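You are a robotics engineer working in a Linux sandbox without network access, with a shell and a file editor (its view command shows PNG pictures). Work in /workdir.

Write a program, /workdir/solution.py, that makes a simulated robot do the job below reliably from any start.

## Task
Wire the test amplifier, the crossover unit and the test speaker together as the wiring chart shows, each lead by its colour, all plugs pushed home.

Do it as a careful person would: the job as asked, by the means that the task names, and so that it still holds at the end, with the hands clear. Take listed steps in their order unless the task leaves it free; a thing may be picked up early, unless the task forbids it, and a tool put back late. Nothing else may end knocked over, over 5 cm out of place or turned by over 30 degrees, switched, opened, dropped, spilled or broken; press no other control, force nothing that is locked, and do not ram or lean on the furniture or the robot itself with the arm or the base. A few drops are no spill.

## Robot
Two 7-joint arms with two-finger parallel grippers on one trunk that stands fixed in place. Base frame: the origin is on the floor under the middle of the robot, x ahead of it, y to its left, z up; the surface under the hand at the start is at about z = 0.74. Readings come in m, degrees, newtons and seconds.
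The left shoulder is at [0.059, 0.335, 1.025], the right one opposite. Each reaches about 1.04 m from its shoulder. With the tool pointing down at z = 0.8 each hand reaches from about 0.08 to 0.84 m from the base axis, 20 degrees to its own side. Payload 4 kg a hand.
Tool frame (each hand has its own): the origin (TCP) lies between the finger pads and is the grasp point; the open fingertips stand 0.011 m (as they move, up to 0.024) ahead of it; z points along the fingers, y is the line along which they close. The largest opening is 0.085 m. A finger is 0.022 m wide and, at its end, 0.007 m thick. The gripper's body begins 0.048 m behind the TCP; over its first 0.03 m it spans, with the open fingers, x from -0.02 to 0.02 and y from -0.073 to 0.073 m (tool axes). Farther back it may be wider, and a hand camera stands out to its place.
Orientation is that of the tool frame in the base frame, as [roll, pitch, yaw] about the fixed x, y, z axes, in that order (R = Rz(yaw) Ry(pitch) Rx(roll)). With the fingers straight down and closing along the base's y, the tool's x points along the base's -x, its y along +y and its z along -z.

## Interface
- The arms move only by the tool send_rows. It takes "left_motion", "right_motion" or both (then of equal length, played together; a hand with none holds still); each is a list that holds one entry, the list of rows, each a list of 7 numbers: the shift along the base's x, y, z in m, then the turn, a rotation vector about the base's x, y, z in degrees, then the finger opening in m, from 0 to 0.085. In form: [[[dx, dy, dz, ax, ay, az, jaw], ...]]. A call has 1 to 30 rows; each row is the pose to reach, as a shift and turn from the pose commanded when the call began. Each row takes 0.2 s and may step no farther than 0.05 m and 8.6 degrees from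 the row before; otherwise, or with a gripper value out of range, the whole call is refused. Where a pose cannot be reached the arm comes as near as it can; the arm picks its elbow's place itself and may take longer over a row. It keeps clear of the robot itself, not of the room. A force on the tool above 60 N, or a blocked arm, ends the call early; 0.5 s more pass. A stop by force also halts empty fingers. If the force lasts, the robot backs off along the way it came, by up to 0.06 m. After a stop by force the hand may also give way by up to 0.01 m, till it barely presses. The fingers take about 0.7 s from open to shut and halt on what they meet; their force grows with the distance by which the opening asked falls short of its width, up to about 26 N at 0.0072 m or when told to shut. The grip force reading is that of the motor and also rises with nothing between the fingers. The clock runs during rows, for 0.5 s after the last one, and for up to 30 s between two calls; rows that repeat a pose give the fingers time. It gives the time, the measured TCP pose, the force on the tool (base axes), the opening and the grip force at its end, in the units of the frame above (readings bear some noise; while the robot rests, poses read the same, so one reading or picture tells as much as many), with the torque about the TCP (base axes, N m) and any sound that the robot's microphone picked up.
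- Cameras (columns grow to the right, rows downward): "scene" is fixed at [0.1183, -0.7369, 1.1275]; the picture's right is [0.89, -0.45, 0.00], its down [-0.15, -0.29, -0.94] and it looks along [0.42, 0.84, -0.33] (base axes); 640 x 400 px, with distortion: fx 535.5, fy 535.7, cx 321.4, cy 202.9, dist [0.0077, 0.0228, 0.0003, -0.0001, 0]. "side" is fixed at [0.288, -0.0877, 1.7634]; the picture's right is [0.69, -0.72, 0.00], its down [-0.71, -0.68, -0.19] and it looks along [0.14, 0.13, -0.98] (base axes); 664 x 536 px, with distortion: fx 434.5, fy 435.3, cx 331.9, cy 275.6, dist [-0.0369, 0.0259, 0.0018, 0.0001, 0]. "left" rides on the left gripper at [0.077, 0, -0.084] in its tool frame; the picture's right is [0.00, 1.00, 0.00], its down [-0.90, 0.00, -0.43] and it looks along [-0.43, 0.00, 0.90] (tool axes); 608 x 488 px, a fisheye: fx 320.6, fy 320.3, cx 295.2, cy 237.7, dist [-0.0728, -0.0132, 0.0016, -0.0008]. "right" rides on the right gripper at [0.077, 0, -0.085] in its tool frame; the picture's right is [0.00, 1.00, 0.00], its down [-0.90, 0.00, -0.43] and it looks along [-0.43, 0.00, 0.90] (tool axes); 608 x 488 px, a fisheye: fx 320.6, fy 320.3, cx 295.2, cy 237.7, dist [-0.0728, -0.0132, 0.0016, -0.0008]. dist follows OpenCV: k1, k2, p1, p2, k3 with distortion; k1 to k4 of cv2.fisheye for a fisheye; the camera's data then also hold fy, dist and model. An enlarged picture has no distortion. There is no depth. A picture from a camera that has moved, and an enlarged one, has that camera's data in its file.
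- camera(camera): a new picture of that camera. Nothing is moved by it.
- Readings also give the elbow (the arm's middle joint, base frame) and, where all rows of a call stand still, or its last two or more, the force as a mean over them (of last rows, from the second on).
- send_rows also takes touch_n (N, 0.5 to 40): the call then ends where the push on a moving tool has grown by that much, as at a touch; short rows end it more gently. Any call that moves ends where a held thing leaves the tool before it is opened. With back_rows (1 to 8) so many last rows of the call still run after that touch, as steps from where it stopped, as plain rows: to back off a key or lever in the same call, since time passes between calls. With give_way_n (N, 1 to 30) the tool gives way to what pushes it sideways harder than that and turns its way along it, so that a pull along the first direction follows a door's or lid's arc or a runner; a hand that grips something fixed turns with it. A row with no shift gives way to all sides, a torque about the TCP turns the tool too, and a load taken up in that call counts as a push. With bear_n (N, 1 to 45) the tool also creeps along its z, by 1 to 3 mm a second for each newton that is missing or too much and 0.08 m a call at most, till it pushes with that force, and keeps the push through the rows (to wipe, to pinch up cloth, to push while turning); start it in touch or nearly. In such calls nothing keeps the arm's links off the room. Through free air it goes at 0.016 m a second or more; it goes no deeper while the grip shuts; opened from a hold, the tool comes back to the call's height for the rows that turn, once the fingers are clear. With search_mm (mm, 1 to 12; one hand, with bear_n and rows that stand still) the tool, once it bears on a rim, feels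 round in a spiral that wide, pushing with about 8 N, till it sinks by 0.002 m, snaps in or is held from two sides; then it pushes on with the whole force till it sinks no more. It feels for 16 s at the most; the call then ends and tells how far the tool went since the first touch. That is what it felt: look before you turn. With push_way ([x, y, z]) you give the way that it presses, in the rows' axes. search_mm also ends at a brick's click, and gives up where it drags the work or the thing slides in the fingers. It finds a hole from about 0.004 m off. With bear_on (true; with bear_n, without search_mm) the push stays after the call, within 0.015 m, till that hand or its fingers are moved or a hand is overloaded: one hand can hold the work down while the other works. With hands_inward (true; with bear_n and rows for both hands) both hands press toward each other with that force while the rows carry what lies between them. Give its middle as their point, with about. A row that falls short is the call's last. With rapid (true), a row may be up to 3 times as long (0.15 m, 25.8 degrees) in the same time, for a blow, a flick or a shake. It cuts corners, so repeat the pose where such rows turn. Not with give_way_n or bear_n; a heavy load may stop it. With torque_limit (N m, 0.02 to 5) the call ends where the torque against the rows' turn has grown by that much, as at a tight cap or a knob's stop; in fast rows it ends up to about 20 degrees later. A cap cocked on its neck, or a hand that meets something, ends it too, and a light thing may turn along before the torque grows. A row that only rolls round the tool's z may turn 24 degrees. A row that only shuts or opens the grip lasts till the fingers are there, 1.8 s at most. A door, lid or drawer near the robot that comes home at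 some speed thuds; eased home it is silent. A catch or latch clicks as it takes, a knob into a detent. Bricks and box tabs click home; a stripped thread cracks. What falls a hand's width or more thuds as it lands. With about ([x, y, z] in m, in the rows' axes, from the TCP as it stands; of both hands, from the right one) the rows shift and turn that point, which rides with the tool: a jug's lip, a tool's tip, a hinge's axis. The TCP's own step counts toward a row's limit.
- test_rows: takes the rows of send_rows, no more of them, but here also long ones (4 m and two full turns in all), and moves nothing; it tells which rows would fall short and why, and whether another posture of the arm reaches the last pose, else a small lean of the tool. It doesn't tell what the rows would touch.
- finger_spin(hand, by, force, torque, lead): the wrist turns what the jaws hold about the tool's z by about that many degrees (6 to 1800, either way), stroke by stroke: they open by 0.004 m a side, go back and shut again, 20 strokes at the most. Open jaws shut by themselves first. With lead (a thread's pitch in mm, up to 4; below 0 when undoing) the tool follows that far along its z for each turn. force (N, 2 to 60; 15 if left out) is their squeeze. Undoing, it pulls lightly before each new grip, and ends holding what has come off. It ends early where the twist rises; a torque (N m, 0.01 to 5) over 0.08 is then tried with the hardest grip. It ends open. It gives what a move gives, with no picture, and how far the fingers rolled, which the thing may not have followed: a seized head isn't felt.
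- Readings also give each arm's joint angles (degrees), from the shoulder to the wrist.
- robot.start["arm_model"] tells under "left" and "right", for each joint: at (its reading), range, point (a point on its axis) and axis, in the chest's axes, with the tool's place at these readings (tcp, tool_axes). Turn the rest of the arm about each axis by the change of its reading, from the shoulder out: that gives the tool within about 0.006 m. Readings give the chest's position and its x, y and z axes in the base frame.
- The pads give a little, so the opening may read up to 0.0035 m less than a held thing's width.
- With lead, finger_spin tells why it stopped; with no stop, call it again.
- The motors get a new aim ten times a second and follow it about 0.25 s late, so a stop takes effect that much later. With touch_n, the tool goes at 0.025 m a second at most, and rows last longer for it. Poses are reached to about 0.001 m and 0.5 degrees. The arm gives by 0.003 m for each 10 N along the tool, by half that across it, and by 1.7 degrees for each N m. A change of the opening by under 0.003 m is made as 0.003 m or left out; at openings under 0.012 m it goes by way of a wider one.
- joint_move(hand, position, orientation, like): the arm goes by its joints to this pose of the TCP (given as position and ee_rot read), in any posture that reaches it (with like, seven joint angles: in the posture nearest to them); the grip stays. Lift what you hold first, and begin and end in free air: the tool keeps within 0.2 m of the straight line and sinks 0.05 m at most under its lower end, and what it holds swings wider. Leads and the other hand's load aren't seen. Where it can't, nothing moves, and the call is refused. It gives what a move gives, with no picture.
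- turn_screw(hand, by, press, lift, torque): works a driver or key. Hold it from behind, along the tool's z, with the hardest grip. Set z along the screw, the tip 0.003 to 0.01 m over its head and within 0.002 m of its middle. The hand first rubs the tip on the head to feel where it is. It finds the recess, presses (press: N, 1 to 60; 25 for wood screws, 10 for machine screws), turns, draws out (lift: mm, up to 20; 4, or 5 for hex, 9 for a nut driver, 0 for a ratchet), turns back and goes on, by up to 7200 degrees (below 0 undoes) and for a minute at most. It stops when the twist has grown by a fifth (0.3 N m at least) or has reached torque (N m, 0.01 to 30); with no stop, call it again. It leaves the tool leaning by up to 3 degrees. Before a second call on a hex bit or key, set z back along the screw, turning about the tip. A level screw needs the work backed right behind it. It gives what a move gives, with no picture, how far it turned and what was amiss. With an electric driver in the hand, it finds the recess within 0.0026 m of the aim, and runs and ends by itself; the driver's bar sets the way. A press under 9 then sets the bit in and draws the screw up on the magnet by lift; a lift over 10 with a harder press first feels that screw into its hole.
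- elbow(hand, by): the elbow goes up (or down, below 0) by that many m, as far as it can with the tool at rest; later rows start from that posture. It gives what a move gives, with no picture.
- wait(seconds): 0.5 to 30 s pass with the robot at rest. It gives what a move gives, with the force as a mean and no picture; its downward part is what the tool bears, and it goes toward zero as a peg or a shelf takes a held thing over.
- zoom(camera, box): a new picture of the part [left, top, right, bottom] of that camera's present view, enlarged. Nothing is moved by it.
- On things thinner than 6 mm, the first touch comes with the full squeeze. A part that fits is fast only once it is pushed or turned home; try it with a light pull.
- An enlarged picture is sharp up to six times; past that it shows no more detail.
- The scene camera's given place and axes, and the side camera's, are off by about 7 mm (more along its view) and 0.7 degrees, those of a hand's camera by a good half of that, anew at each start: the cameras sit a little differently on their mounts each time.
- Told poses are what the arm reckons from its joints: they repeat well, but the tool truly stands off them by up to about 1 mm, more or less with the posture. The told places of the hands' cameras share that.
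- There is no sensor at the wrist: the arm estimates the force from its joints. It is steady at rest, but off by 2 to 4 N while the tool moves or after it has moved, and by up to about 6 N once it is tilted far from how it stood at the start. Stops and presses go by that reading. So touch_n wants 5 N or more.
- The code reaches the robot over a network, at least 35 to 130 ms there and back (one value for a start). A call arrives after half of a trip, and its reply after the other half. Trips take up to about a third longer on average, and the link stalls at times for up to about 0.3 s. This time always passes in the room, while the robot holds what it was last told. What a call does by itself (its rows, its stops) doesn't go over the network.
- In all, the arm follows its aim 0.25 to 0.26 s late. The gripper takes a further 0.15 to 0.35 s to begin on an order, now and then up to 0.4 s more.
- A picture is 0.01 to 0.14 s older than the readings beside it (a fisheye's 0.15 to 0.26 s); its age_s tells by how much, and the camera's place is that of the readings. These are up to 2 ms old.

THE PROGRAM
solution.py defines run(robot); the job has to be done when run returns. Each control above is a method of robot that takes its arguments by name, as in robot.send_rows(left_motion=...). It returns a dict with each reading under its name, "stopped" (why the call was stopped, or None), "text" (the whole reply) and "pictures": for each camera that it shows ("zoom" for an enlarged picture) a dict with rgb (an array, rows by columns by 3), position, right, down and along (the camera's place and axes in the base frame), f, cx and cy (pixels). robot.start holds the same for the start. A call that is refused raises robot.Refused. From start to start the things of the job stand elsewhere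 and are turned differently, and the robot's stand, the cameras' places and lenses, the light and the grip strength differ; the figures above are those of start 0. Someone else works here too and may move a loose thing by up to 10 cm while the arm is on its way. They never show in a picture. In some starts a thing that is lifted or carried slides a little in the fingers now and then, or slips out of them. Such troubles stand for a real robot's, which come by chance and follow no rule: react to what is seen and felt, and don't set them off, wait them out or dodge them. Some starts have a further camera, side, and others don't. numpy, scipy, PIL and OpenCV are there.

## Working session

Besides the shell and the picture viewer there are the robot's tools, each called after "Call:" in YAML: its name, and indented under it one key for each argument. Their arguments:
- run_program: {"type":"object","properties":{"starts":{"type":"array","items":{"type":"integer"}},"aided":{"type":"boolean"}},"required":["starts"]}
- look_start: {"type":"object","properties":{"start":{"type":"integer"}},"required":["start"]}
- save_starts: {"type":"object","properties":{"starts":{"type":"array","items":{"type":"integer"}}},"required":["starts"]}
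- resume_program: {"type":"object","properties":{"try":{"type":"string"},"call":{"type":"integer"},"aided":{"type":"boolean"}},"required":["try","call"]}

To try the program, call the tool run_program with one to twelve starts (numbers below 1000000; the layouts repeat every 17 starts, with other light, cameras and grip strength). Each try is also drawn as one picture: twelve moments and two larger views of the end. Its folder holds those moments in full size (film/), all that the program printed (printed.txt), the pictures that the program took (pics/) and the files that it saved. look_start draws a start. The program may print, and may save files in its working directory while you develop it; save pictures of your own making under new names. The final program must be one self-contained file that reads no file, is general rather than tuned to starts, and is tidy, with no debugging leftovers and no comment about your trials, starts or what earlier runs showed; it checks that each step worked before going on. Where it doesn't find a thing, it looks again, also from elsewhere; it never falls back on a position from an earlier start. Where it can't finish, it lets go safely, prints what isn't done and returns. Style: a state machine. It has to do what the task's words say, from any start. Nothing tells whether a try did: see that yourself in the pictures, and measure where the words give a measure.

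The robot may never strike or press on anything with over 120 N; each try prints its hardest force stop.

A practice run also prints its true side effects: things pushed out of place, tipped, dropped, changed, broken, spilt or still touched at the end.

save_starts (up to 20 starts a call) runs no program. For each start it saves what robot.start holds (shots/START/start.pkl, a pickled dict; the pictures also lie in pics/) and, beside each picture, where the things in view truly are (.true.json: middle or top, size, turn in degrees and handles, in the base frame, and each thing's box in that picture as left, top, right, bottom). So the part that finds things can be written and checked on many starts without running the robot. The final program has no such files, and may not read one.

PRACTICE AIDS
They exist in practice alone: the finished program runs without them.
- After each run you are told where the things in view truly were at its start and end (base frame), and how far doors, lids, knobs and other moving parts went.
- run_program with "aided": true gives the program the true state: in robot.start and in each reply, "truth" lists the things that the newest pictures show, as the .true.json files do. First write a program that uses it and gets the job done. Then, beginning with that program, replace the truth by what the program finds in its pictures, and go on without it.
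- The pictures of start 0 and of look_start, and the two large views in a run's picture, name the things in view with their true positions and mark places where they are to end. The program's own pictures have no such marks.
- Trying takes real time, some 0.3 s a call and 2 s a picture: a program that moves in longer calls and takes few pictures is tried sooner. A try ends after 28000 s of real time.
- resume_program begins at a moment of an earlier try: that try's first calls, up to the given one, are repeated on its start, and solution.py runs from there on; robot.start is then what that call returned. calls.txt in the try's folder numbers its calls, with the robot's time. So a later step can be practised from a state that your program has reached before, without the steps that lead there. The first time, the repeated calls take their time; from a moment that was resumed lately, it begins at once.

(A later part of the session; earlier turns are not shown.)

```bash
cd /workdir && ls && wc -l src/* && ls runs && cat runs/010_start5/log.txt
```

```text
ba0.py
build.sh
cal1.py
cam.py
dv.py
ex1.py
ex2.py
ex3.py
ex4.py
ex5.py
ex6.py
lib0.py
mont.py
pics
runs
shots
sol.py
solution.py
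src
start0
t1.py
t2.py
t3.py
tr.py
view
  169 src/p1_base.py
  164 src/p2_sock.py
  278 src/p3_plug.py
  141 src/p4_hand.py
  210 src/p5_plan.py
  429 src/p6_job.py
 1391 total
002_start0
003_start0
004_start0
005_start0
005_start11
005_start12
005_start13
005_start16
005_start5
006_start0
006_start11
006_start12
006_start13
006_start5
007_start0
008_start0
009_start0
010_start0
010_start11
010_start5
STATE survey None
   go left [0.46 0.2  0.93] 25.0 0.0 0.085 err [-0.3 -0.1  0. ] F [ 1.3 -1.4 -0.2] w 0.0851 t 2.0  
   go right [ 0.46 -0.2   0.93] 25.0 0.0 0.085 err [-0.5 -0.2 -0.3] F [ 1.  -1.7 -2.7] w 0.0851 t 2.0  
   go left [0.5552 0.0938 0.8927] 25.0 -29.4 0.085 err [ 0.1  0.1 -0.2] F [-0.2 -1.1  0.7] w 0.0851 t 6.9  
   go right [ 0.5584 -0.2974  0.8933] 25.0 30.6 0.085 err [-0.4 -0.9 -0.2] F [-1.6 -0.3 -2.7] w 0.0851 t 6.9  
   go left [0.5696 0.0686 0.9392] 6.0 0.6 0.085 err [-0.1 -0.5 -0.8] F [ 0.1 -0.1  0.2] w 0.0851 t 11.8  
   go right [ 0.5729 -0.2717  0.9398] 6.0 0.6 0.085 err [-0.7  0.2 -0.4] F [-0.7  1.4 -1.6] w 0.0851 t 11.8  
  adjust 0.09 [7, 10, 5, 6, 8, 6] [array([-4.6, -0.7, -1. , -0.1, -0.1,  0.3]), array([ 0.6,  2.2, -4.8, -0. ,  0.4, -0.3])] [(array([ 0.6104, -0.0879,  0.782 ]), 0.1), (array([ 0.6046, -0.3476,  0.7821]), -2.5), (array([0.5909, 0.1377, 0.782 ]), 4.7)]
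STATE choose None
   go left [0.5434 0.0713 0.9503] -15.0 0.0 0.085 err [-0.2 -0.   0.4] F [ 1.2 -0.6 -0.7] w 0.0851 t 16.6  
   go right [ 0.5436 -0.2691  0.9509] -15.0 0.0 0.085 err [-0.1 -0.2 -0. ] F [1.1 0.9 0.1] w 0.0851 t 16.6  
  order ('yellow', 'blue', 'green', 'black', 'red') 0.047
  move 0.54 red [0.494 0.216 0.747] -13 0.95 ('amplifier', 'PLUS')
  move 0.151 red [0.483 0.169 0.747] -13 0.95 ('crossover', 'IN+')
  move 0.647 black [0.528 0.067 0.747] 22 1.0 ('amplifier', 'MINUS')
  move 0.119 black [0.53  0.015 0.747] 25 1.0 ('crossover', 'IN-')
  move 0.057 blue [ 0.534 -0.383  0.747] 16 0.98 ('crossover', 'LOW')
  move 0.657 blue [ 0.548 -0.429  0.747] 16 0.95 ('speaker', 'WOOFER')
  move 0.772 green [ 0.493 -0.032  0.747] 2 1.0 ('crossover', 'COM')
  move 0.172 green [ 0.518 -0.073  0.747] 6 1.0 ('speaker', 'COM')
  move 0.647 yellow [ 0.545 -0.134  0.747] 10 0.99 ('crossover', 'HIGH')
  move 0.047 yellow [ 0.553 -0.181  0.747] 9 1.0 ('speaker', 'TWEETER')
STATE inspect ('speaker', 'TWEETER')
   go right [ 0.5945 -0.1828  0.8962] -15.0 0.0 0.085 err [-0.3  0.3 -0.3] F [-0.9  0.   0.3] w 0.0851 t 21.0  
   go left [0.42 0.3  1.  ] 0.0 0.0 0.085 err [-0.1  0.  -0.5] F [ 0.5 -1.1 -0.5] w 0.0851 t 21.0  
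  top [ 0.5544 -0.1812  0.7463] 9.4 -0.8 0.99
  map 1
  hold Hold(offset=-0.002, opening=0.03, aside=0.0) 0.0
STATE grasp ('speaker', 'TWEETER')
   go right [ 0.5474 -0.1823  0.8067] 14.2 9.4 0.03 err [-0.6  0.   0. ] F [ 0.2 -1.2 -1.4] w 0.0304 t 24.1  
  hover [ 0.5544 -0.181   0.7465] 9.4 -0.2 -3 0.93
   go right [ 0.5472 -0.1822  0.7868] 15.0 9.4 0.03 err [-0.1 -0.4 -0.6] F [ 0.1  1.4 -1.5] w 0.0304 t 25.0  
   go right [ 0.5472 -0.1822  0.7668] 15.0 9.4 0.03 err [-0.5  0.3 -0.2] F [-1.3  0.8 -0.6] w 0.0304 t 26.6  
   go right [ 0.5472 -0.1822  0.7668] 15.0 9.4 0.0 err [-0.4  0.1 -0.3] F [-1.4  0.7 -0.6] w 0.014 t 27.9  
STATE carry ('speaker', 'TWEETER')
   go right [ 0.5458 -0.2699  0.8016] 15.0 -2.5 0.0 err [-0.3  0.2 -0.1] F [-2.3  1.7 -1.7] w 0.014 t 32.1  
STATE take_aim ('speaker', 'TWEETER')
  held [-0.03 -0.86 -0.5 ] 0.1 0.2 -3 0.92
  hole [0.   0.1  0.13] 0.68
STATE enter ('speaker', 'TWEETER')
   go right [ 0.565  -0.2698  0.8021] 14.9 -2.6 0.0 err [-0.4 -0.7 -0.2] F [-2.4  1.  -2. ] w 0.014 t 33.8  
  miss [0.02 0.46 0.1 ]
   go right [ 0.577  -0.2703  0.8021] 14.9 -2.6 0.0 err [-2.2 -0.5 -0.5] F [-5.8  1.2 -2.2] w 0.014 t 35.7  
  depth 6.77
STATE push ('speaker', 'TWEETER')
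   go right [ 0.5934 -0.271   0.8019] 14.9 -2.6 0.0 err [-7.   0.2 -0.4] F [-15.8   0.9   4.3] w 0.014 t 37.7   snap
  depth 18.25
   go right [ 0.5861 -0.2708  0.8015] 14.9 -2.6 0.0 err [ 0.1 -0.  -0.2] F [-2.1  1.8 -1. ] w 0.014 t 38.6  
  final True 18.23 [18.21 -0.74 -0.77] [18.34 -0.64 -0.7 ]
STATE withdraw ('speaker', 'TWEETER')
   go right [ 0.5861 -0.2708  0.8015] 14.9 -2.6 0.024 err [ 0.1 -0.  -0.2] F [-1.4  1.6 -0.5] w 0.0234 t 39.8  
   go right [ 0.5822 -0.2706  0.89  ] 14.9 -2.6 0.024 err [-0.3 -0.5  0.2] F [-0.1 -0.5 -3.2] w 0.0234 t 41.4  
STATE choose ('speaker', 'TWEETER')
   go left [0.5437 0.0713 0.9503] -15.0 0.0 0.085 err [-0.6 -0.7 -0.4] F [ 0.2  0.6 -1. ] w 0.0851 t 43.7  
   go right [ 0.5439 -0.2691  0.9509] -15.0 0.0 0.085 err [-0.6 -0.1  0.2] F [1.1 0.7 0.2] w 0.0851 t 43.7  
  order ('blue', 'green', 'black', 'red') 0.046
  move 0.541 red [0.494 0.216 0.747] -13 0.95 ('amplifier', 'PLUS')
  move 0.15 red [0.483 0.17  0.747] -13 0.95 ('crossover', 'IN+')
  move 0.65 black [0.528 0.068 0.747] 22 1.0 ('amplifier', 'MINUS')
  move 0.118 black [0.53  0.015 0.747] 25 1.0 ('crossover', 'IN-')
  move 0.046 blue [ 0.534 -0.383  0.747] 16 0.99 ('crossover', 'LOW')
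  move 0.646 blue [ 0.548 -0.429  0.747] 16 0.97 ('speaker', 'WOOFER')
  move 0.699 green [ 0.493 -0.031  0.747] 3 1.0 ('crossover', 'COM')
  move 0.099 green [ 0.518 -0.072  0.747] 6 1.0 ('speaker', 'COM')
  move -0.2 yellow [ 0.531 -0.137  0.747] 31 1.0 ('crossover', 'HIGH')
STATE inspect ('crossover', 'HIGH')
   go right [ 0.574  -0.1419  0.8961] -15.0 0.0 0.085 err [-0.6 -0.2 -0.2] F [-0.5 -0.1 -0.5] w 0.0851 t 48.1  
   go left [0.42 0.3  1.  ] 0.0 0.0 0.085 err [ 0.1  0.  -0.2] F [-0.1 -1.1 -0.2] w 0.0851 t 48.1  
  top [ 0.5328 -0.1359  0.7468] 30.7 -0.9 0.98
  map 2
  hold Hold(offset=-0.002, opening=0.03, aside=0.0) 0.0
STATE grasp ('crossover', 'HIGH')
   go right [ 0.5268 -0.1394  0.8067] 14.1 30.7 0.03 err [-0.1 -0.1  0. ] F [-0.7 -0.4  0.8] w 0.0304 t 51.5  
  hover [ 0.5328 -0.1359  0.7467] 30.6 -0.6 -6 0.98
   go right [ 0.5265 -0.1396  0.7868] 15.0 30.6 0.03 err [-0.6 -0.2 -0.5] F [-1.2  1.2 -1.4] w 0.0304 t 52.5  
   go right [ 0.5265 -0.1396  0.7668] 15.0 30.6 0.03 err [-0.7 -0.1 -0.3] F [-0.4 -0.2 -0.5] w 0.0304 t 54.0  
   go right [ 0.5265 -0.1396  0.7668] 15.0 30.6 0.0 err [-0.3 -0.3 -0.2] F [-1.3  1.2 -3.3] w 0.014 t 55.4  
STATE carry ('crossover', 'HIGH')
   go right [ 0.5485 -0.188   0.8016] 15.0 0.1 0.0 err [-0.5 -0.5 -0.5] F [-2.6 -0.7 -3.9] w 0.014 t 59.0  
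STATE take_aim ('crossover', 'HIGH')
  held [ 0.86 -0.88 -0.27] 0.2 0.8 -8 0.94
  hole [-0.    0.65  0.53] 0.57
STATE enter ('crossover', 'HIGH')
   go right [ 0.5674 -0.1864  0.8023] 14.2 -0.1 0.0 err [-0.3 -0.4  0. ] F [-1.8  0.9 -2.5] w 0.014 t 60.7  
  miss [-0.    0.46 -0.17]
   go right [ 0.5794 -0.1864  0.8023] 14.2 -0.1 0.0 err [-2.5 -0.2 -0.6] F [-3.9  0.6 -0.5] w 0.014 t 62.7  
  depth 6.48
STATE push ('crossover', 'HIGH')
   go right [ 0.5958 -0.1863  0.8022] 14.2 -0.1 0.0 err [-7.  -0.2 -0.3] F [-15.6  -1.4   2.6] w 0.014 t 64.7   snap
  depth 18.24
   go right [ 0.5885 -0.1865  0.8019] 14.2 -0.1 0.0 err [ 0.1  0.  -0.3] F [-2.9  0.1 -2.8] w 0.014 t 65.6  
  final True 18.21 [18.21 -0.17 -0.61] [18.7   0.48 -0.34]
STATE withdraw ('crossover', 'HIGH')
   go right [ 0.5885 -0.1865  0.8019] 14.2 -0.1 0.024 err [ 0.1  0.  -0.2] F [-2.4  0.5 -2.2] w 0.0234 t 66.8  
   go right [ 0.5848 -0.1865  0.89  ] 14.2 -0.1 0.024 err [-0.3 -0.3 -0.2] F [-0.6 -1.1 -3.2] w 0.0234 t 68.3  
STATE choose ('crossover', 'HIGH')
   go left [0.5441 0.0713 0.9503] -15.0 0.0 0.085 err [-0.4 -0.3 -0.9] F [-1.2  0.2 -1.1] w 0.0851 t 70.8  
   go right [ 0.5443 -0.2691  0.9509] -15.0 0.0 0.085 err [-0.7 -0.3  0.5] F [ 1.1  1.1 -0.5] w 0.0851 t 70.8  
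  order ('blue', 'green', 'black', 'red') 0.046
  move 0.539 red [0.494 0.216 0.747] -13 0.96 ('amplifier', 'PLUS')
  move 0.151 red [0.483 0.169 0.747] -13 0.96 ('crossover', 'IN+')
  move 0.645 black [0.528 0.068 0.747] 22 1.0 ('amplifier', 'MINUS')
  move 0.118 black [0.53  0.015 0.747] 25 1.0 ('crossover', 'IN-')
  move 0.046 blue [ 0.534 -0.383  0.747] 16 0.99 ('crossover', 'LOW')
  move 0.646 blue [ 0.548 -0.429  0.747] 16 0.97 ('speaker', 'WOOFER')
  move 0.698 green [ 0.493 -0.032  0.747] 2 1.0 ('crossover', 'COM')
  move 0.098 green [ 0.518 -0.072  0.747] 5 1.0 ('speaker', 'COM')
STATE inspect ('crossover', 'LOW')
   go right [ 0.5763 -0.3857  0.8959] -15.0 0.0 0.085 err [-0.5 -0.2 -0.2] F [ 0.7  2.2 -0.7] w 0.0851 t 74.7  
   go left [0.42 0.3  1.  ] 0.0 0.0 0.085 err [-0.1 -0.4  0. ] F [ 0.5 -0.3 -0.3] w 0.0851 t 74.7  
  top [ 0.5355 -0.3827  0.7461] 16.4 -1.5 1.0
  map 3
  hold Hold(offset=-0.002, opening=0.03, aside=0.0) 0.0
STATE grasp ('crossover', 'LOW')
   go right [ 0.529  -0.3846  0.8066] 13.5 16.4 0.03 err [-0.4 -0.1  0.3] F [-0.3  1.6 -0.3] w 0.0301 t 77.7  
  hover [ 0.5356 -0.3827  0.746 ] 16.4 -0.3 -5 0.99
   go right [ 0.5285 -0.3847  0.7868] 15.0 16.4 0.03 err [-0.2  0.  -0. ] F [ 0.7  0.  -0.3] w 0.0301 t 78.7  
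   go right [ 0.5285 -0.3847  0.7668] 15.0 16.4 0.03 err [-0.3 -0.6 -0.2] F [ 0.2  0.8 -1.5] w 0.0301 t 80.2  
   go right [ 0.5285 -0.3847  0.7668] 15.0 16.4 0.0 err [-0.3 -0.6 -0.2] F [ 0.3  1.1 -2.1] w 0.014 t 81.6  
STATE carry ('crossover', 'LOW')
   go right [ 0.549  -0.092   0.8016] 14.9 0.1 0.0 err [-0.7 -0.2 -0.2] F [-1.1  0.8 -3.5] w 0.014 t 87.8  
STATE take_aim ('crossover', 'LOW')
  held [ 0.09 -0.99 -0.59] -0.1 0.2 -3 0.94
  hole [-0.    0.4  -0.11] 0.8
STATE enter ('crossover', 'LOW')
   go right [ 0.5679 -0.0906  0.8022] 14.6 0.2 0.0 err [-0.2 -0.4 -0.1] F [ 0.4  1.1 -2.2] w 0.014 t 89.4  
  miss [-0.    0.32  0.01]
   go right [ 0.5799 -0.0906  0.8022] 14.6 0.2 0.0 err [-2.6 -0.3 -0.2] F [-5.3  1.6 -1. ] w 0.014 t 91.4  
  depth 6.43
STATE push ('crossover', 'LOW')
   go right [ 0.5963 -0.0904  0.8021] 14.6 0.2 0.0 err [-7.  -0.2 -0.2] F [-14.9  -3.    3. ] w 0.014 t 93.3   snap
  depth 18.29
   go right [ 0.589  -0.0906  0.8019] 14.6 0.2 0.0 err [ 0.1 -0.1 -0.3] F [-2.6  0.2 -1.4] w 0.014 t 94.3  
  final True 18.27 [18.27 -0.02 -0.51] [18.16  0.37 -0.56]
STATE withdraw ('crossover', 'LOW')
   go right [ 0.589  -0.0906  0.8019] 14.6 0.2 0.024 err [ 0.1 -0.1 -0.2] F [-2.1  0.  -1.2] w 0.0234 t 95.5  
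   go right [ 0.5852 -0.0906  0.89  ] 14.6 0.2 0.024 err [-1.  -0.6  0.1] F [-1.5  1.9 -3. ] w 0.0234 t 97.0  
STATE choose ('crossover', 'LOW')
   go left [0.5444 0.0713 0.9503] -15.0 0.0 0.085 err [ 0.3 -0.2 -0.3] F [-0.2 -0.3  0.1] w 0.0851 t 99.4  
   go right [ 0.5446 -0.2691  0.9509] -15.0 0.0 0.085 err [-0.3 -0.2  0.1] F [-1.1  0.8 -1.8] w 0.0851 t 99.4  
  order ('green', 'black', 'red') 0.0
  move 0.495 red [0.494 0.216 0.747] -13 0.96 ('amplifier', 'PLUS')
  move 0.105 red [0.484 0.169 0.747] -13 0.96 ('crossover', 'IN+')
  move 0.602 black [0.528 0.068 0.747] 22 1.0 ('amplifier', 'MINUS')
  move 0.072 black [0.53  0.015 0.747] 25 0.99 ('crossover', 'IN-')
  move -0.2 blue [ 0.507 -0.335  0.747] -43 0.99 ('speaker', 'WOOFER')
  move 0.6 green [ 0.493 -0.031  0.747] 3 1.0 ('crossover', 'COM')
  move 0.0 green [ 0.518 -0.072  0.747] 5 1.0 ('speaker', 'COM')
STATE inspect ('speaker', 'WOOFER')
   go right [ 0.5515 -0.3276  0.8958] -15.0 0.0 0.085 err [-0.  -0.   0.1] F [0.2 1.4 1. ] w 0.0851 t 103.4  
   go left [0.42 0.3  1.  ] 0.0 0.0 0.085 err [-0.5 -0.3 -0.4] F [ 0.4 -0.6 -0.8] w 0.0851 t 103.4  
  top [ 0.5076 -0.3346  0.7463] -43.2 -1.8 1.0
  map 4
  hold Hold(offset=-0.002, opening=0.03, aside=0.0) 0.0
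STATE grasp ('speaker', 'WOOFER')
   go right [ 0.5027 -0.3301  0.8066] 13.2 -43.2 0.03 err [-0.1 -0.3 -0.7] F [0.2 2.5 0. ] w 0.0301 t 107.2  
  hover [ 0.5074 -0.3348  0.7469] -43.1 -0.4 8 0.96
   go right [ 0.5021 -0.3298  0.7868] 15.0 -43.1 0.03 err [-0.3 -0.9  0.2] F [ 1.6  1.8 -1.8] w 0.0301 t 108.1  
   go right [ 0.5021 -0.3298  0.7668] 15.0 -43.1 0.03 err [-0.3 -0.   0.1] F [ 1.4  2.  -1.6] w 0.0301 t 109.7  
   go right [ 0.5021 -0.3298  0.7668] 15.0 -43.1 0.0 err [-0.4  0.2 -0.1] F [ 1.1  1.9 -1.6] w 0.014 t 110.8  
STATE carry ('speaker', 'WOOFER')
   go right [ 0.5443 -0.3249  0.8018] 15.0 -2.5 0.0 err [ 0.1 -0.6 -0.5] F [-1.5 -0.2 -2.8] w 0.014 t 114.8  
STATE take_aim ('speaker', 'WOOFER')
  held [ 0.43 -0.89 -0.81] -0.0 0.5 3 0.9
  hole [ 0.    0.03 -0.39] 0.68
STATE enter ('speaker', 'WOOFER')
   go right [ 0.5627 -0.3248  0.8024] 14.6 -2.5 0.0 err [-0.2 -0.6 -0. ] F [-2.1 -0.1 -1.9] w 0.014 t 116.5  
  miss [ 0.02  0.51 -0.02]
   go right [ 0.5747 -0.3253  0.8024] 14.6 -2.5 0.0 err [-2.3 -0.4 -0.2] F [-5.6  0.9  0.5] w 0.014 t 118.4  
  depth 6.68
STATE push ('speaker', 'WOOFER')
   go right [ 0.5911 -0.326   0.8025] 14.6 -2.5 0.0 err [-7.   0.2 -0.4] F [-14.   -0.8   3.9] w 0.014 t 120.4   snap
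  depth 18.23
   go right [ 0.5838 -0.3258  0.8021] 14.6 -2.5 0.0 err [ 0.1 -0.  -0.2] F [-1.8 -0.1 -2.8] w 0.014 t 121.3  
  final True 18.21 [18.2  -0.77 -0.55] [17.84 -0.72 -0.74]
STATE withdraw ('speaker', 'WOOFER')
   go right [ 0.5838 -0.3258  0.8021] 14.6 -2.5 0.024 err [ 0.2 -0.  -0.2] F [-0.6  0.3 -1.9] w 0.0234 t 122.5  
   go right [ 0.58   -0.3256  0.89  ] 14.6 -2.5 0.024 err [-0.2 -0.8  0.8] F [ 0.3  0.5 -2.6] w 0.0234 t 124.1  
STATE choose ('speaker', 'WOOFER')
   go left [0.5445 0.0713 0.9503] -15.0 0.0 0.085 err [-0.4 -0.8 -0.5] F [ 0.2  1.5 -0.2] w 0.0851 t 126.4  
   go right [ 0.5447 -0.2691  0.9509] -15.0 0.0 0.085 err [-0.4  0.1 -0. ] F [ 0.8  1.6 -0.5] w 0.0847 t 126.4  
  order ('green', 'black', 'red') 0.0
  move 0.496 red [0.494 0.216 0.747] -13 0.96 ('amplifier', 'PLUS')
  move 0.105 red [0.483 0.17  0.747] -13 0.95 ('crossover', 'IN+')
  move 0.602 black [0.528 0.068 0.747] 22 1.0 ('amplifier', 'MINUS')
  move 0.072 black [0.53  0.015 0.747] 25 1.0 ('crossover', 'IN-')
  move 0.6 green [ 0.493 -0.032  0.747] 3 1.0 ('crossover', 'COM')
  move 0.0 green [ 0.518 -0.072  0.747] 5 1.0 ('speaker', 'COM')
STATE inspect ('speaker', 'COM')
   go right [ 0.5593 -0.0732  0.8957] -15.0 0.0 0.085 err [-0.5 -0.9 -0.4] F [-1.8  0.  -0.8] w 0.0847 t 130.3  
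   go left [0.42 0.3  1.  ] 0.0 0.0 0.085 err [-0.1 -0.3 -0.5] F [ 0.7 -0.3 -0.8] w 0.0851 t 130.3  
  top [ 0.519  -0.0716  0.7457] 5.5 -1.3 1.0
  map 5
  hold Hold(offset=-0.002, opening=0.03, aside=0.0) 0.0
STATE grasp ('speaker', 'COM')
   go right [ 0.5121 -0.0722  0.8066] 13.7 5.5 0.03 err [-0.2 -0.9 -0.1] F [-0.7 -1.1 -3. ] w 0.0297 t 133.3  
  hover [ 0.519  -0.0713  0.7461] 5.5 0.0 7 0.98
   go right [ 0.5118 -0.072   0.7868] 15.0 5.5 0.03 err [-0.6  0.2 -0.1] F [-0.2  0.5 -2.4] w 0.0297 t 134.3  
   go right [ 0.5118 -0.072   0.7668] 15.0 5.5 0.03 err [ 0.1 -0.4 -0.7] F [ 1.   1.4 -0.6] w 0.0297 t 135.8  
   go right [ 0.5118 -0.072   0.7668] 15.0 5.5 0.0 err [ 0.  -0.3 -0.6] F [ 0.2  1.2 -0.4] w 0.014 t 137.2  
STATE carry ('speaker', 'COM')
   go right [ 0.5425 -0.3799  0.8013] 15.2 -2.5 0.0 err [-0.  -0.1 -0.7] F [ 0.8  0.2 -2.4] w 0.014 t 143.2  
STATE take_aim ('speaker', 'COM')
  held [ 0.07 -0.73 -0.67] 0.2 0.3 8 0.89
  hole [ 0.    0.03 -0.35] 0.69
STATE enter ('speaker', 'COM')
   go right [ 0.5612 -0.3799  0.8018] 15.0 -2.7 0.0 err [-0.6  0.  -0.7] F [-0.9  3.  -2.7] w 0.014 t 144.8  
< truncated lines 261-649 >
....7] w 0.0136 t 438.3  
   go left [ 0.3675 -0.0686  0.7709] 0.0 -84.8 0.0 err [-0.2 -0.1 -0.7] F [ 1.8 -0.4 -0.1] w 0.0136 t 441.7  
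   go left [ 0.3675 -0.0686  0.7659] 0.0 -84.8 0.0 err [-0.9  0.7 -0.9] F [-0.1 -0.2  0.5] w 0.0136 t 442.7  
STATE withdraw ('amplifier', 'MINUS')
   go left [ 0.3675 -0.0686  0.7659] 0.0 -84.8 0.024 err [ 0.   0.1 -0.5] F [-0.1 -1.2  0. ] w 0.0245 t 443.8  
   go left [ 0.3675 -0.0686  0.89  ] 0.0 -84.8 0.024 err [-0.2  0.5 -0.2] F [ 1.  -1.3 -1.5] w 0.0245 t 445.7  
STATE choose ('amplifier', 'MINUS')
   go left [0.5441 0.0713 0.9503] -15.0 0.0 0.085 err [-0.4  0.4 -0.4] F [-1.  -0.6 -2.2] w 0.0847 t 449.9  
   go right [ 0.5443 -0.2691  0.9509] -15.0 0.0 0.085 err [ 0.2 -0.5  0.1] F [-0.9  0.  -1.6] w 0.0851 t 449.9  
  order () 0
  move 0.4 black [ 0.366 -0.058  0.747] 142 1.0 ('amplifier', 'MINUS')
  move 0.7 green [ 0.507 -0.078  0.747] 66 0.96 ('crossover', 'COM')
STATE inspect ('amplifier', 'MINUS')
   go left [ 0.4248 -0.0638  0.8953] -15.0 0.0 0.085 err [-0.4  0.3 -0.8] F [ 0.8  0.5 -0.3] w 0.0847 t 452.9  
   go right [ 0.42   -0.4082  1.    ] 0.0 0.0 0.085 err [-0.2 -0.1  0. ] F [-0.5  1.1 -1.1] w 0.0851 t 452.9  
  top [ 0.3654 -0.0573  0.7466] 142.5 -1.6 0.95
  map 23
  tow 0.05 -0.002 Pose(position=array([ 0.36702464, -0.05855206,  0.7649    ]), tilt=0.0, yaw=-37.522260522611646, opening=0.03) Pose(position=array([ 0.37223028, -0.09821188,  0.7649    ]), tilt=0.0, yaw=-82.52226052261165, opening=0.0)
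  SETBACK there is no room for the fingers
STATE draw_out ('amplifier', 'MINUS')
   go left [ 0.367  -0.0586  0.8049] 0.0 -37.5 0.03 err [ 0.1  0.5 -1.1] F [-1.1  0.2  0.7] w 0.0297 t 456.4  
   go left [ 0.367  -0.0586  0.7849] 0.0 -37.5 0.03 err [-0.6  0.1 -0.1] F [ 0.2 -0.7  1. ] w 0.0297 t 457.1  
   go left [ 0.367  -0.0586  0.7649] 0.0 -37.5 0.03 err [-0.3  0.1 -0.6] F [ 0.1 -0.7  0.1] w 0.0297 t 458.9  
   go left [ 0.367  -0.0586  0.7649] 0.0 -37.5 0.0 err [-0.2  0.1 -0.3] F [ 0.1 -0.9  0.6] w 0.0136 t 460.2  
   go left [ 0.3722 -0.0982  0.7709] 0.0 -82.5 0.0 err [ 0.1  0.1 -0.1] F [ 0.5  1.5 -0.9] w 0.0136 t 463.6  
   go left [ 0.3722 -0.0982  0.7659] 0.0 -82.5 0.0 err [ 0.1  0.2 -0.9] F [ 0.1 -0.2  0.4] w 0.0136 t 464.5  
STATE withdraw ('amplifier', 'MINUS')
   go left [ 0.3722 -0.0982  0.7659] 0.0 -82.5 0.024 err [ 0.2  0.4 -0.9] F [-0.3 -0.5  1. ] w 0.0245 t 465.7  
   go left [ 0.3722 -0.0982  0.89  ] 0.0 -82.5 0.024 err [-0.1 -0.1  0.3] F [-0.5  0.1 -1.5] w 0.0245 t 467.4  
STATE choose ('amplifier', 'MINUS')
   go left [0.5441 0.0713 0.9503] -15.0 0.0 0.085 err [-0.8 -0.3 -0.9] F [-0.4 -0.8 -0.3] w 0.0851 t 471.6  
   go right [ 0.5443 -0.2691  0.9509] -15.0 0.0 0.085 err [-0.  -0.1 -0.5] F [ 0.1  2.6 -1. ] w 0.0851 t 471.6  
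  order () 0
  move 0.55 black [ 0.366 -0.086  0.747] 145 1.0 ('amplifier', 'MINUS')
  move 0.7 green [ 0.507 -0.079  0.747] 66 0.96 ('crossover', 'COM')
STATE inspect ('amplifier', 'MINUS')
   go left [ 0.425  -0.091   0.8953] -15.0 0.0 0.085 err [-0.6  0.2 -0.7] F [ 0.6 -0.1 -0.4] w 0.0851 t 474.9  
   go right [ 0.42   -0.4358  1.    ] 0.0 0.0 0.085 err [-0.7 -0.3 -0.2] F [ 0.4  0.4 -3.5] w 0.0851 t 474.9  
  top [ 0.3651 -0.0855  0.7466] 145.4 -2.0 0.97
  map 24
  tow 0.05 -0.002 Pose(position=array([ 0.36673865, -0.08667977,  0.7649    ]), tilt=0.0, yaw=-34.58186706716316, opening=0.03) Pose(position=array([ 0.37397187, -0.12602034,  0.7649    ]), tilt=0.0, yaw=-79.58186706716316, opening=0.0)
  SETBACK there is no room for the fingers
STATE draw_out ('amplifier', 'MINUS')
   go left [ 0.3667 -0.0867  0.8049] 0.0 -34.6 0.03 err [-0.7  0.2 -0.8] F [ 1.   0.5 -0.2] w 0.0297 t 478.1  
   go left [ 0.3667 -0.0867  0.7849] 0.0 -34.6 0.03 err [-0.4  0.1 -0.8] F [ 0.6 -0.1  1. ] w 0.0297 t 479.1  
   go left [ 0.3667 -0.0867  0.7649] 0.0 -34.6 0.03 err [-0.5 -0.5 -0.4] F [0.8 0.  0.2] w 0.0297 t 480.6  
   go left [ 0.3667 -0.0867  0.7649] 0.0 -34.6 0.0 err [-0.2  0.4 -0.3] F [ 1.1 -0.1 -0.6] w 0.014 t 481.8  
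   go left [ 0.374  -0.126   0.7709] 0.0 -79.6 0.0 err [-0.2 -0.7  0. ] F [-0.4  0.6 -1.1] w 0.014 t 485.2  
   go left [ 0.374  -0.126   0.7659] 0.0 -79.6 0.0 err [-0.5  0.6 -0.7] F [ 0.6 -1.2 -0.1] w 0.014 t 486.2  
STATE withdraw ('amplifier', 'MINUS')
   go left [ 0.374  -0.126   0.7659] 0.0 -79.6 0.024 err [ 0.1 -0.5 -0.5] F [-0.3 -0.4  0. ] w 0.0241 t 487.4  
   go left [ 0.374 -0.126  0.89 ] 0.0 -79.6 0.024 err [-0.1  0.3 -0.4] F [ 0.6 -0.5 -1.1] w 0.0241 t 489.1  
STATE choose ('amplifier', 'MINUS')
   go left [0.5441 0.0713 0.9503] -15.0 0.0 0.085 err [-0.1  0.7 -0.4] F [-0.6 -0.4 -0.7] w 0.0851 t 493.1  
   go right [ 0.5443 -0.2691  0.9509] -15.0 0.0 0.085 err [-0.3 -0.3 -0.2] F [-0.2  0.3 -2. ] w 0.0851 t 493.1  
  order () 0
  move 0.7 black [ 0.364 -0.111  0.747] 147 1.0 ('amplifier', 'MINUS')
  move 0.7 green [ 0.507 -0.079  0.747] 66 0.94 ('crossover', 'COM')
STATE inspect ('amplifier', 'MINUS')
   go left [ 0.4236 -0.1161  0.8953] -15.0 0.0 0.085 err [-0.4 -0.1 -1.1] F [-0.6  1.   0.4] w 0.0851 t 496.4  
   go right [ 0.42   -0.4613  1.    ] 0.0 0.0 0.085 err [-0.1 -0.2  0.2] F [ 0.   1.2 -3.2] w 0.0851 t 496.4  
  top [ 0.3629 -0.111   0.7466] 147.7 -0.8 1.0
  map 25
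  tow 0.05 -0.002 Pose(position=array([ 0.36462193, -0.11209649,  0.7649    ]), tilt=0.0, yaw=-32.256767458000326, opening=0.03) Pose(position=array([ 0.37344522, -0.15111122,  0.7649    ]), tilt=0.0, yaw=-77.25676745800033, opening=0.0)
  SETBACK there is no room for the fingers
STATE draw_out ('amplifier', 'MINUS')
   go left [ 0.3646 -0.1121  0.8049] 0.0 -32.3 0.03 err [-0.3 -0.  -0.6] F [-0.3  0.7  1. ] w 0.0301 t 499.7  
   go left [ 0.3646 -0.1121  0.7849] 0.0 -32.3 0.03 err [-0.1 -0.3 -0.4] F [ 0.2 -1.  -0.3] w 0.0301 t 500.4  
   go left [ 0.3646 -0.1121  0.7649] 0.0 -32.3 0.03 err [-0.5  0.3 -0.5] F [ 0.  -0.2  1. ] w 0.0301 t 502.0  
   go left [ 0.3646 -0.1121  0.7649] 0.0 -32.3 0.0 err [-0.5  0.2 -0.2] F [-0.9  0.4  1.4] w 0.014 t 503.4  
   go left [ 0.3734 -0.1511  0.7709] 0.0 -77.3 0.0 err [-0.4 -0.1 -1. ] F [ 0.5  1.2 -0.7] w 0.0136 t 506.7  
   go left [ 0.3734 -0.1511  0.7659] 0.0 -77.3 0.0 err [-0.3  0.2 -0.5] F [0.5 0.1 0.2] w 0.0136 t 507.7  
STATE withdraw ('amplifier', 'MINUS')
   go left [ 0.3734 -0.1511  0.7659] 0.0 -77.3 0.024 err [-0.3  0.2 -0.5] F [0.3 0.1 0.5] w 0.0245 t 508.8  
   go left [ 0.3734 -0.1511  0.89  ] 0.0 -77.3 0.024 err [-0.6  0.3 -0.5] F [ 0.2 -0.2  0.4] w 0.0245 t 510.6  
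STATE choose ('amplifier', 'MINUS')
   go left [0.5441 0.0713 0.9503] -15.0 0.0 0.085 err [-0.2 -0.3 -0.8] F [-0.3  0.  -1.5] w 0.0851 t 514.6  
   go right [ 0.5443 -0.2691  0.9509] -15.0 0.0 0.085 err [-0.  -0.4 -0.2] F [-0.9  0.   0.1] w 0.0851 t 514.6  
  order () 0
  move 0.85 black [ 0.36  -0.144  0.747] 155 1.0 ('amplifier', 'MINUS')
  move 0.7 green [ 0.505 -0.081  0.747] 66 0.9 ('crossover', 'COM')
STATE inspect ('crossover', 'COM')
   go left [ 0.5527 -0.0899  0.8954] -15.0 0.0 0.085 err [-0.4  0.2 -1. ] F [ 0.1  0.3 -1.3] w 0.0851 t 518.0  
   go right [ 0.42   -0.4899  1.    ] 0.0 0.0 0.085 err [-0.5 -0.3 -0.2] F [-1.7  1.3 -2.1] w 0.0851 t 518.0  
  top [ 0.5059 -0.0797  0.7463] 66.0 -1.0 0.89
  map 26
  hold Hold(offset=-0.002, opening=0.03, aside=0.0) 0.42
STATE grasp ('crossover', 'COM')
   go left [ 0.5031 -0.086   0.8066] 14.0 66.0 0.03 err [-0.6  0.3 -0.8] F [-0.4  0.3 -0.7] w 0.0301 t 522.6  
  hover [ 0.5064 -0.0798  0.747 ] 66.6 -1.4 -6 0.63
   go left [ 0.5035 -0.0866  0.7868] 15.0 66.6 0.03 err [-0.3 -0.1 -0.2] F [ 0.7  0.4 -1.8] w 0.0301 t 523.6  
   go left [ 0.5035 -0.0866  0.7668] 15.0 66.6 0.03 err [-0.3  0.7 -0.6] F [-0.1  0.2  0.3] w 0.0301 t 525.1  
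   go left [ 0.5035 -0.0866  0.7668] 15.0 66.6 0.0 err [-0.4 -0.3 -0. ] F [0.7 0.  1.6] w 0.014 t 526.5  
STATE carry ('crossover', 'COM')
   go left [ 0.5489 -0.14    0.8018] 15.3 0.1 0.0 err [-0.4  0.2 -0.2] F [-0.7  0.7 -0.5] w 0.0136 t 531.7  
STATE take_aim ('crossover', 'COM')
  held [ 2.23 -0.87 -0.1 ] -0.5 -0.4 -7 0.67
  slid [ 3.49 -0.84 -1.41] -0.5 0.7 -11 0.76
  hole [-0.    0.05  0.44] 0.81
STATE enter ('crossover', 'COM')
   go left [ 0.5649 -0.1392  0.8035] 15.0 0.6 0.0 err [-0.5  0.3 -0.8] F [-0.6 -1.4  0.7] w 0.0136 t 534.2  
  miss [ 0.   -0.52  0.35]
   go left [ 0.5649 -0.1394  0.8037] 15.0 0.6 0.0 err [-0.5  0.6 -0.8] F [-0.8 -1.4  0.4] w 0.0136 t 535.2  
  miss [ 0.   -0.62  0.15]
   go left [ 0.5649 -0.1397  0.8037] 15.0 0.6 0.0 err [-0.6  0.  -1.2] F [-0.9 -0.3  0.4] w 0.0136 t 536.2  
   go left [ 0.5769 -0.1397  0.8037] 15.0 0.6 0.0 err [-2.3  0.2 -1.6] F [-5.  -0.3 -2. ] w 0.0136 t 538.1  
  depth 6.7
STATE push ('crossover', 'COM')
   go left [ 0.5933 -0.1397  0.8035] 15.0 0.6 0.0 err [-10.5   0.2  -1. ] F [-19.2   5.5   3.2] w 0.0136 t 540.1  
  depth 14.67
   go left [ 0.5985 -0.1392  0.8039] 15.0 0.6 0.0 err [-10.8  -0.9  -1.4] F [-18.7   6.7   1.9] w 0.0136 t 541.3   snap
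  depth 19.61
   go left [ 0.5874 -0.1401  0.8025] 15.0 0.6 0.0 err [-0.   0.1 -0.4] F [-2.7 -0.3 -2. ] w 0.0136 t 542.2  
  final True 19.61 [19.61 -0.59 -1.1 ] [20.05 -0.52 -0.88]
STATE withdraw ('crossover', 'COM')
   go left [ 0.5874 -0.1401  0.8025] 15.0 0.6 0.024 err [-0.   0.1 -0.2] F [-1.9 -0.6 -0.7] w 0.0234 t 543.4  
   go left [ 0.5834 -0.1401  0.89  ] 15.0 0.6 0.024 err [ -1.9   6.3 -10.3] F [ -5.9   8.1 -12.8] w 0.0245 t 544.9  
STATE choose ('crossover', 'COM')
   go left [0.5448 0.0713 0.9503] -15.0 0.0 0.085 err [ 1.9 -6.3  9.6] F [0.9 0.5 0. ] w 0.0851 t 547.3  
   go right [ 0.545  -0.2691  0.9509] -15.0 0.0 0.085 err [-0.4  0.9 -0.5] F [ 0.1  0.9 -1.2] w 0.0851 t 547.3  
  order () 0
  move 0.85 black [ 0.55  -0.063  0.747] 67 0.99 ('amplifier', 'MINUS')
STATE inspect ('amplifier', 'MINUS')
   go left [ 0.597  -0.0716  0.8954] -15.0 0.0 0.085 err [-9.9 26.7 11.6] F [-0.2  0.2 -0.4] w 0.0851 t 551.1  
   go right [ 0.42  -0.413  1.   ] 0.0 0.0 0.085 err [25.4 28.9 -9.8] F [-0.6  0.7 -1.4] w 0.0851 t 551.1  
  top [ 0.5495 -0.0591  0.7468] 59.2 -0.1 0.6
  map 27
  SETBACK there is no room for the fingers
STATE choose ('amplifier', 'MINUS')
STATE verify ('amplifier', 'MINUS')
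   go right [ 0.5686 -0.087   0.9009] -15.0 0.0 0.085 err [-0.7 -0.4 -0.8] F [-1.1 -1.4  0.7] w 0.0851 t 555.2  
   go left [0.42 0.3  1.  ] 0.0 0.0 0.085 err [-0.6 -0.3  0.5] F [ 0.4 -1.1 -1.2] w 0.0851 t 555.2  
  verify ('crossover', 'IN+') 5.5 0.81 -0.0
  SETBACK the plug stands out
STATE reseat ('crossover', 'IN+')
   go right [ 0.42   -0.3327  1.    ] 0.0 0.0 0.085 err [-1.2 -0.4 -0.2] F [ 1.   1.9 -2.1] w 0.0851 t 557.6  
   go left [0.5813 0.0173 0.8423] 14.5 -0.2 0.026 err [-0.5 -1.1  0.1] F [-0.2  0.   1.3] w 0.0262 t 560.7  
   go left [0.5813 0.0173 0.8223] 14.5 -0.2 0.026 err [-0.6 -1.   0.1] F [-1.2 -1.  -0.3] w 0.0262 t 561.5  
   go left [0.5813 0.0173 0.8023] 14.5 -0.2 0.026 err [-0.1 -0.5  0.1] F [ 0.7 -1.   1.4] w 0.0262 t 563.0  
   go left [0.5813 0.0173 0.8023] 14.5 -0.2 0.0 err [-0.2  0.9  0.3] F [-0.9  0.6  1.1] w 0.014 t 564.4  
STATE push ('crossover', 'IN+')
   go left [0.5946 0.0174 0.8024] 14.5 -0.2 0.0 err [-8.7  0.6  0.1] F [-16.3   5.6   4. ] w 0.0136 t 566.2  
  depth 16.36
   go left [0.5999 0.0179 0.8028] 14.5 -0.2 0.0 err [-13.    0.3  -0.4] F [-23.9   7.1   6.3] w 0.0136 t 567.3  
  depth 17.22
   go left [0.6051 0.0187 0.8034] 14.5 -0.2 0.0 err [-17.6  -0.6  -1.1] F [-31.2   8.    6.8] w 0.014 t 568.5  
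  depth 17.59
   go left [0.5872 0.0181 0.8023] 14.5 -0.2 0.0 err [-0.4  0.3 -0.8] F [-0.3  0.5 -0.4] w 0.0136 t 569.6  
  final False 17.52 [17.52  2.51 -1.22] [17.52  2.51 -1.22]
  SETBACK no snap was heard
STATE release ('crossover', 'IN+')
   go left [0.5872 0.0181 0.8023] 14.5 -0.2 0.024 err [-0.6 -0.5  0.6] F [-1.  -1.3 -1.2] w 0.0234 t 570.8  
   go left [0.5834 0.0181 0.89  ] 14.5 -0.2 0.024 err [-0.9  0.1  0.7] F [-0.6 -0.6 -0.9] w 0.0234 t 572.4  
STATE verify ('crossover', 'IN+')
   go right [ 0.5686 -0.087   0.9009] -15.0 0.0 0.085 err [-0.5 -0.6 -0.3] F [-0.9  0.5 -0.7] w 0.0851 t 575.1  
   go left [0.42 0.3  1.  ] 0.0 0.0 0.085 err [-0.9 -0.7  0.5] F [ 0.1 -2.1 -1.7] w 0.0851 t 575.1  
  verify ('crossover', 'IN+') 0.5 0.68 0.0
  verify ('crossover', 'IN-') 2.2 0.95 0.14
  verify ('crossover', 'LOW') 3.6 1.0 0.1
  SETBACK the plug stands out
STATE reseat ('crossover', 'LOW')
   go left [0.42 0.3  1.  ] 0.0 0.0 0.085 err [-0.7 -0.8  0.6] F [ 0.2 -2.2 -1.9] w 0.0851 t 576.2  
   go right [ 0.5834 -0.09    0.8414] 14.1 -1.1 0.026 err [-1.  -0.5 -0.3] F [-1.1  0.7 -2. ] w 0.0259 t 578.8  
   go right [ 0.5834 -0.09    0.8214] 14.1 -1.1 0.026 err [-0.5 -0.9 -0.1] F [-1.2  0.6 -2.9] w 0.0259 t 579.5  
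   go right [ 0.5834 -0.09    0.8014] 14.1 -1.1 0.026 err [-0.7 -0.  -0.3] F [-1.3  1.5 -0.4] w 0.0259 t 581.1  
   go right [ 0.5834 -0.09    0.8014] 14.1 -1.1 0.0 err [-0.8  0.5  0.3] F [-2.3  1.9 -1.5] w 0.014 t 582.3  
STATE push ('crossover', 'LOW')
   go right [ 0.5942 -0.0898  0.8013] 14.1 -1.1 0.0 err [-10.9   0.9   0.1] F [-21.9  -0.8   6. ] w 0.014 t 583.8  
  depth 14.09
   go right [ 0.5996 -0.0899  0.8019] 14.1 -1.1 0.0 err [-15.8   1.3  -0.7] F [-27.9  -2.7   7.5] w 0.014 t 585.0  
  depth 14.36
   go right [ 0.6048 -0.0901  0.8026] 14.1 -1.1 0.0 err [-16.1  -0.4  -2.4] F [-29.8  -4.6   4.3] w 0.014 t 586.2  
  depth 19.1
   go right [ 0.5884 -0.0905  0.8002] 14.1 -1.1 0.0 err [-0.5 -0.1 -0.7] F [-0.4  2.6 -0.5] w 0.014 t 588.1  
  final False 18.91 [18.91  0.69 -3.56] [18.91  0.69 -3.56]
  SETBACK no snap was heard
STATE release ('crossover', 'LOW')
   go right [ 0.5884 -0.0905  0.8002] 14.1 -1.1 0.024 err [-0.3 -0.3 -0.2] F [-1.1  2.  -0.6] w 0.0234 t 590.0  
   go right [ 0.5847 -0.0904  0.89  ] 14.1 -1.1 0.024 err [-0.5 -0.6  0.6] F [-0.5  1.5 -2.1] w 0.0234 t 591.6  
STATE verify ('crossover', 'LOW')
   go right [ 0.5686 -0.087   0.9009] -15.0 0.0 0.085 err [-0.5 -0.2 -0.2] F [-0.9  1.4  1.2] w 0.0851 t 593.7  
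   go left [0.42 0.3  1.  ] 0.0 0.0 0.085 err [-0.8 -0.7  0.7] F [ 0.3 -1.2 -0.3] w 0.0851 t 593.7  
  verify ('crossover', 'IN+') 0.4 0.65 0.0
  verify ('crossover', 'IN-') 1.2 0.96 0.18
  verify ('crossover', 'LOW') 1.7 1.0 0.05
  verify ('crossover', 'COM') 1.7 1.0 0.03
  verify ('crossover', 'HIGH') 2.2 0.68 0.18
   go right [ 0.5634 -0.3268  0.901 ] -15.0 0.0 0.085 err [-0.5 -1.  -0.1] F [-2.   1.7 -0.2] w 0.0851 t 596.3  
   go left [0.42 0.3  1.  ] 0.0 0.0 0.085 err [-0.8 -0.6  0.7] F [ 0.4 -0.9 -0.2] w 0.0851 t 596.3  
  verify ('speaker', 'WOOFER') 0.7 0.99 0.09
  verify ('speaker', 'COM') 0.3 0.95 0.02
  verify ('speaker', 'TWEETER') 0.7 0.79 0.03
   go left [0.5473 0.1511 0.9003] -15.0 0.0 0.085 err [-0.8 -0.5 -0.2] F [ 0.   2.2 -0.5] w 0.0851 t 598.9  
   go right [ 0.42 -0.3   1.  ] 0.0 0.0 0.085 err [-0.4 -0.7  0. ] F [0.8 1.7 0. ] w 0.0851 t 598.9  
  verify ('amplifier', 'PLUS') 0.7 0.97 -0.01
STATE finish ('amplifier', 'PLUS')
   go left [0.42 0.3  1.02] 0.0 0.0 0.085 err [-1.4 -0.4  0.4] F [ 0.5 -0.3 -0.9] w 0.0851 t 600.8  
   go right [ 0.42 -0.3   1.02] 0.0 0.0 0.085 err [-0.4 -0.4  0.1] F [ 0.   0.4 -2.4] w 0.0851 t 600.8  
```

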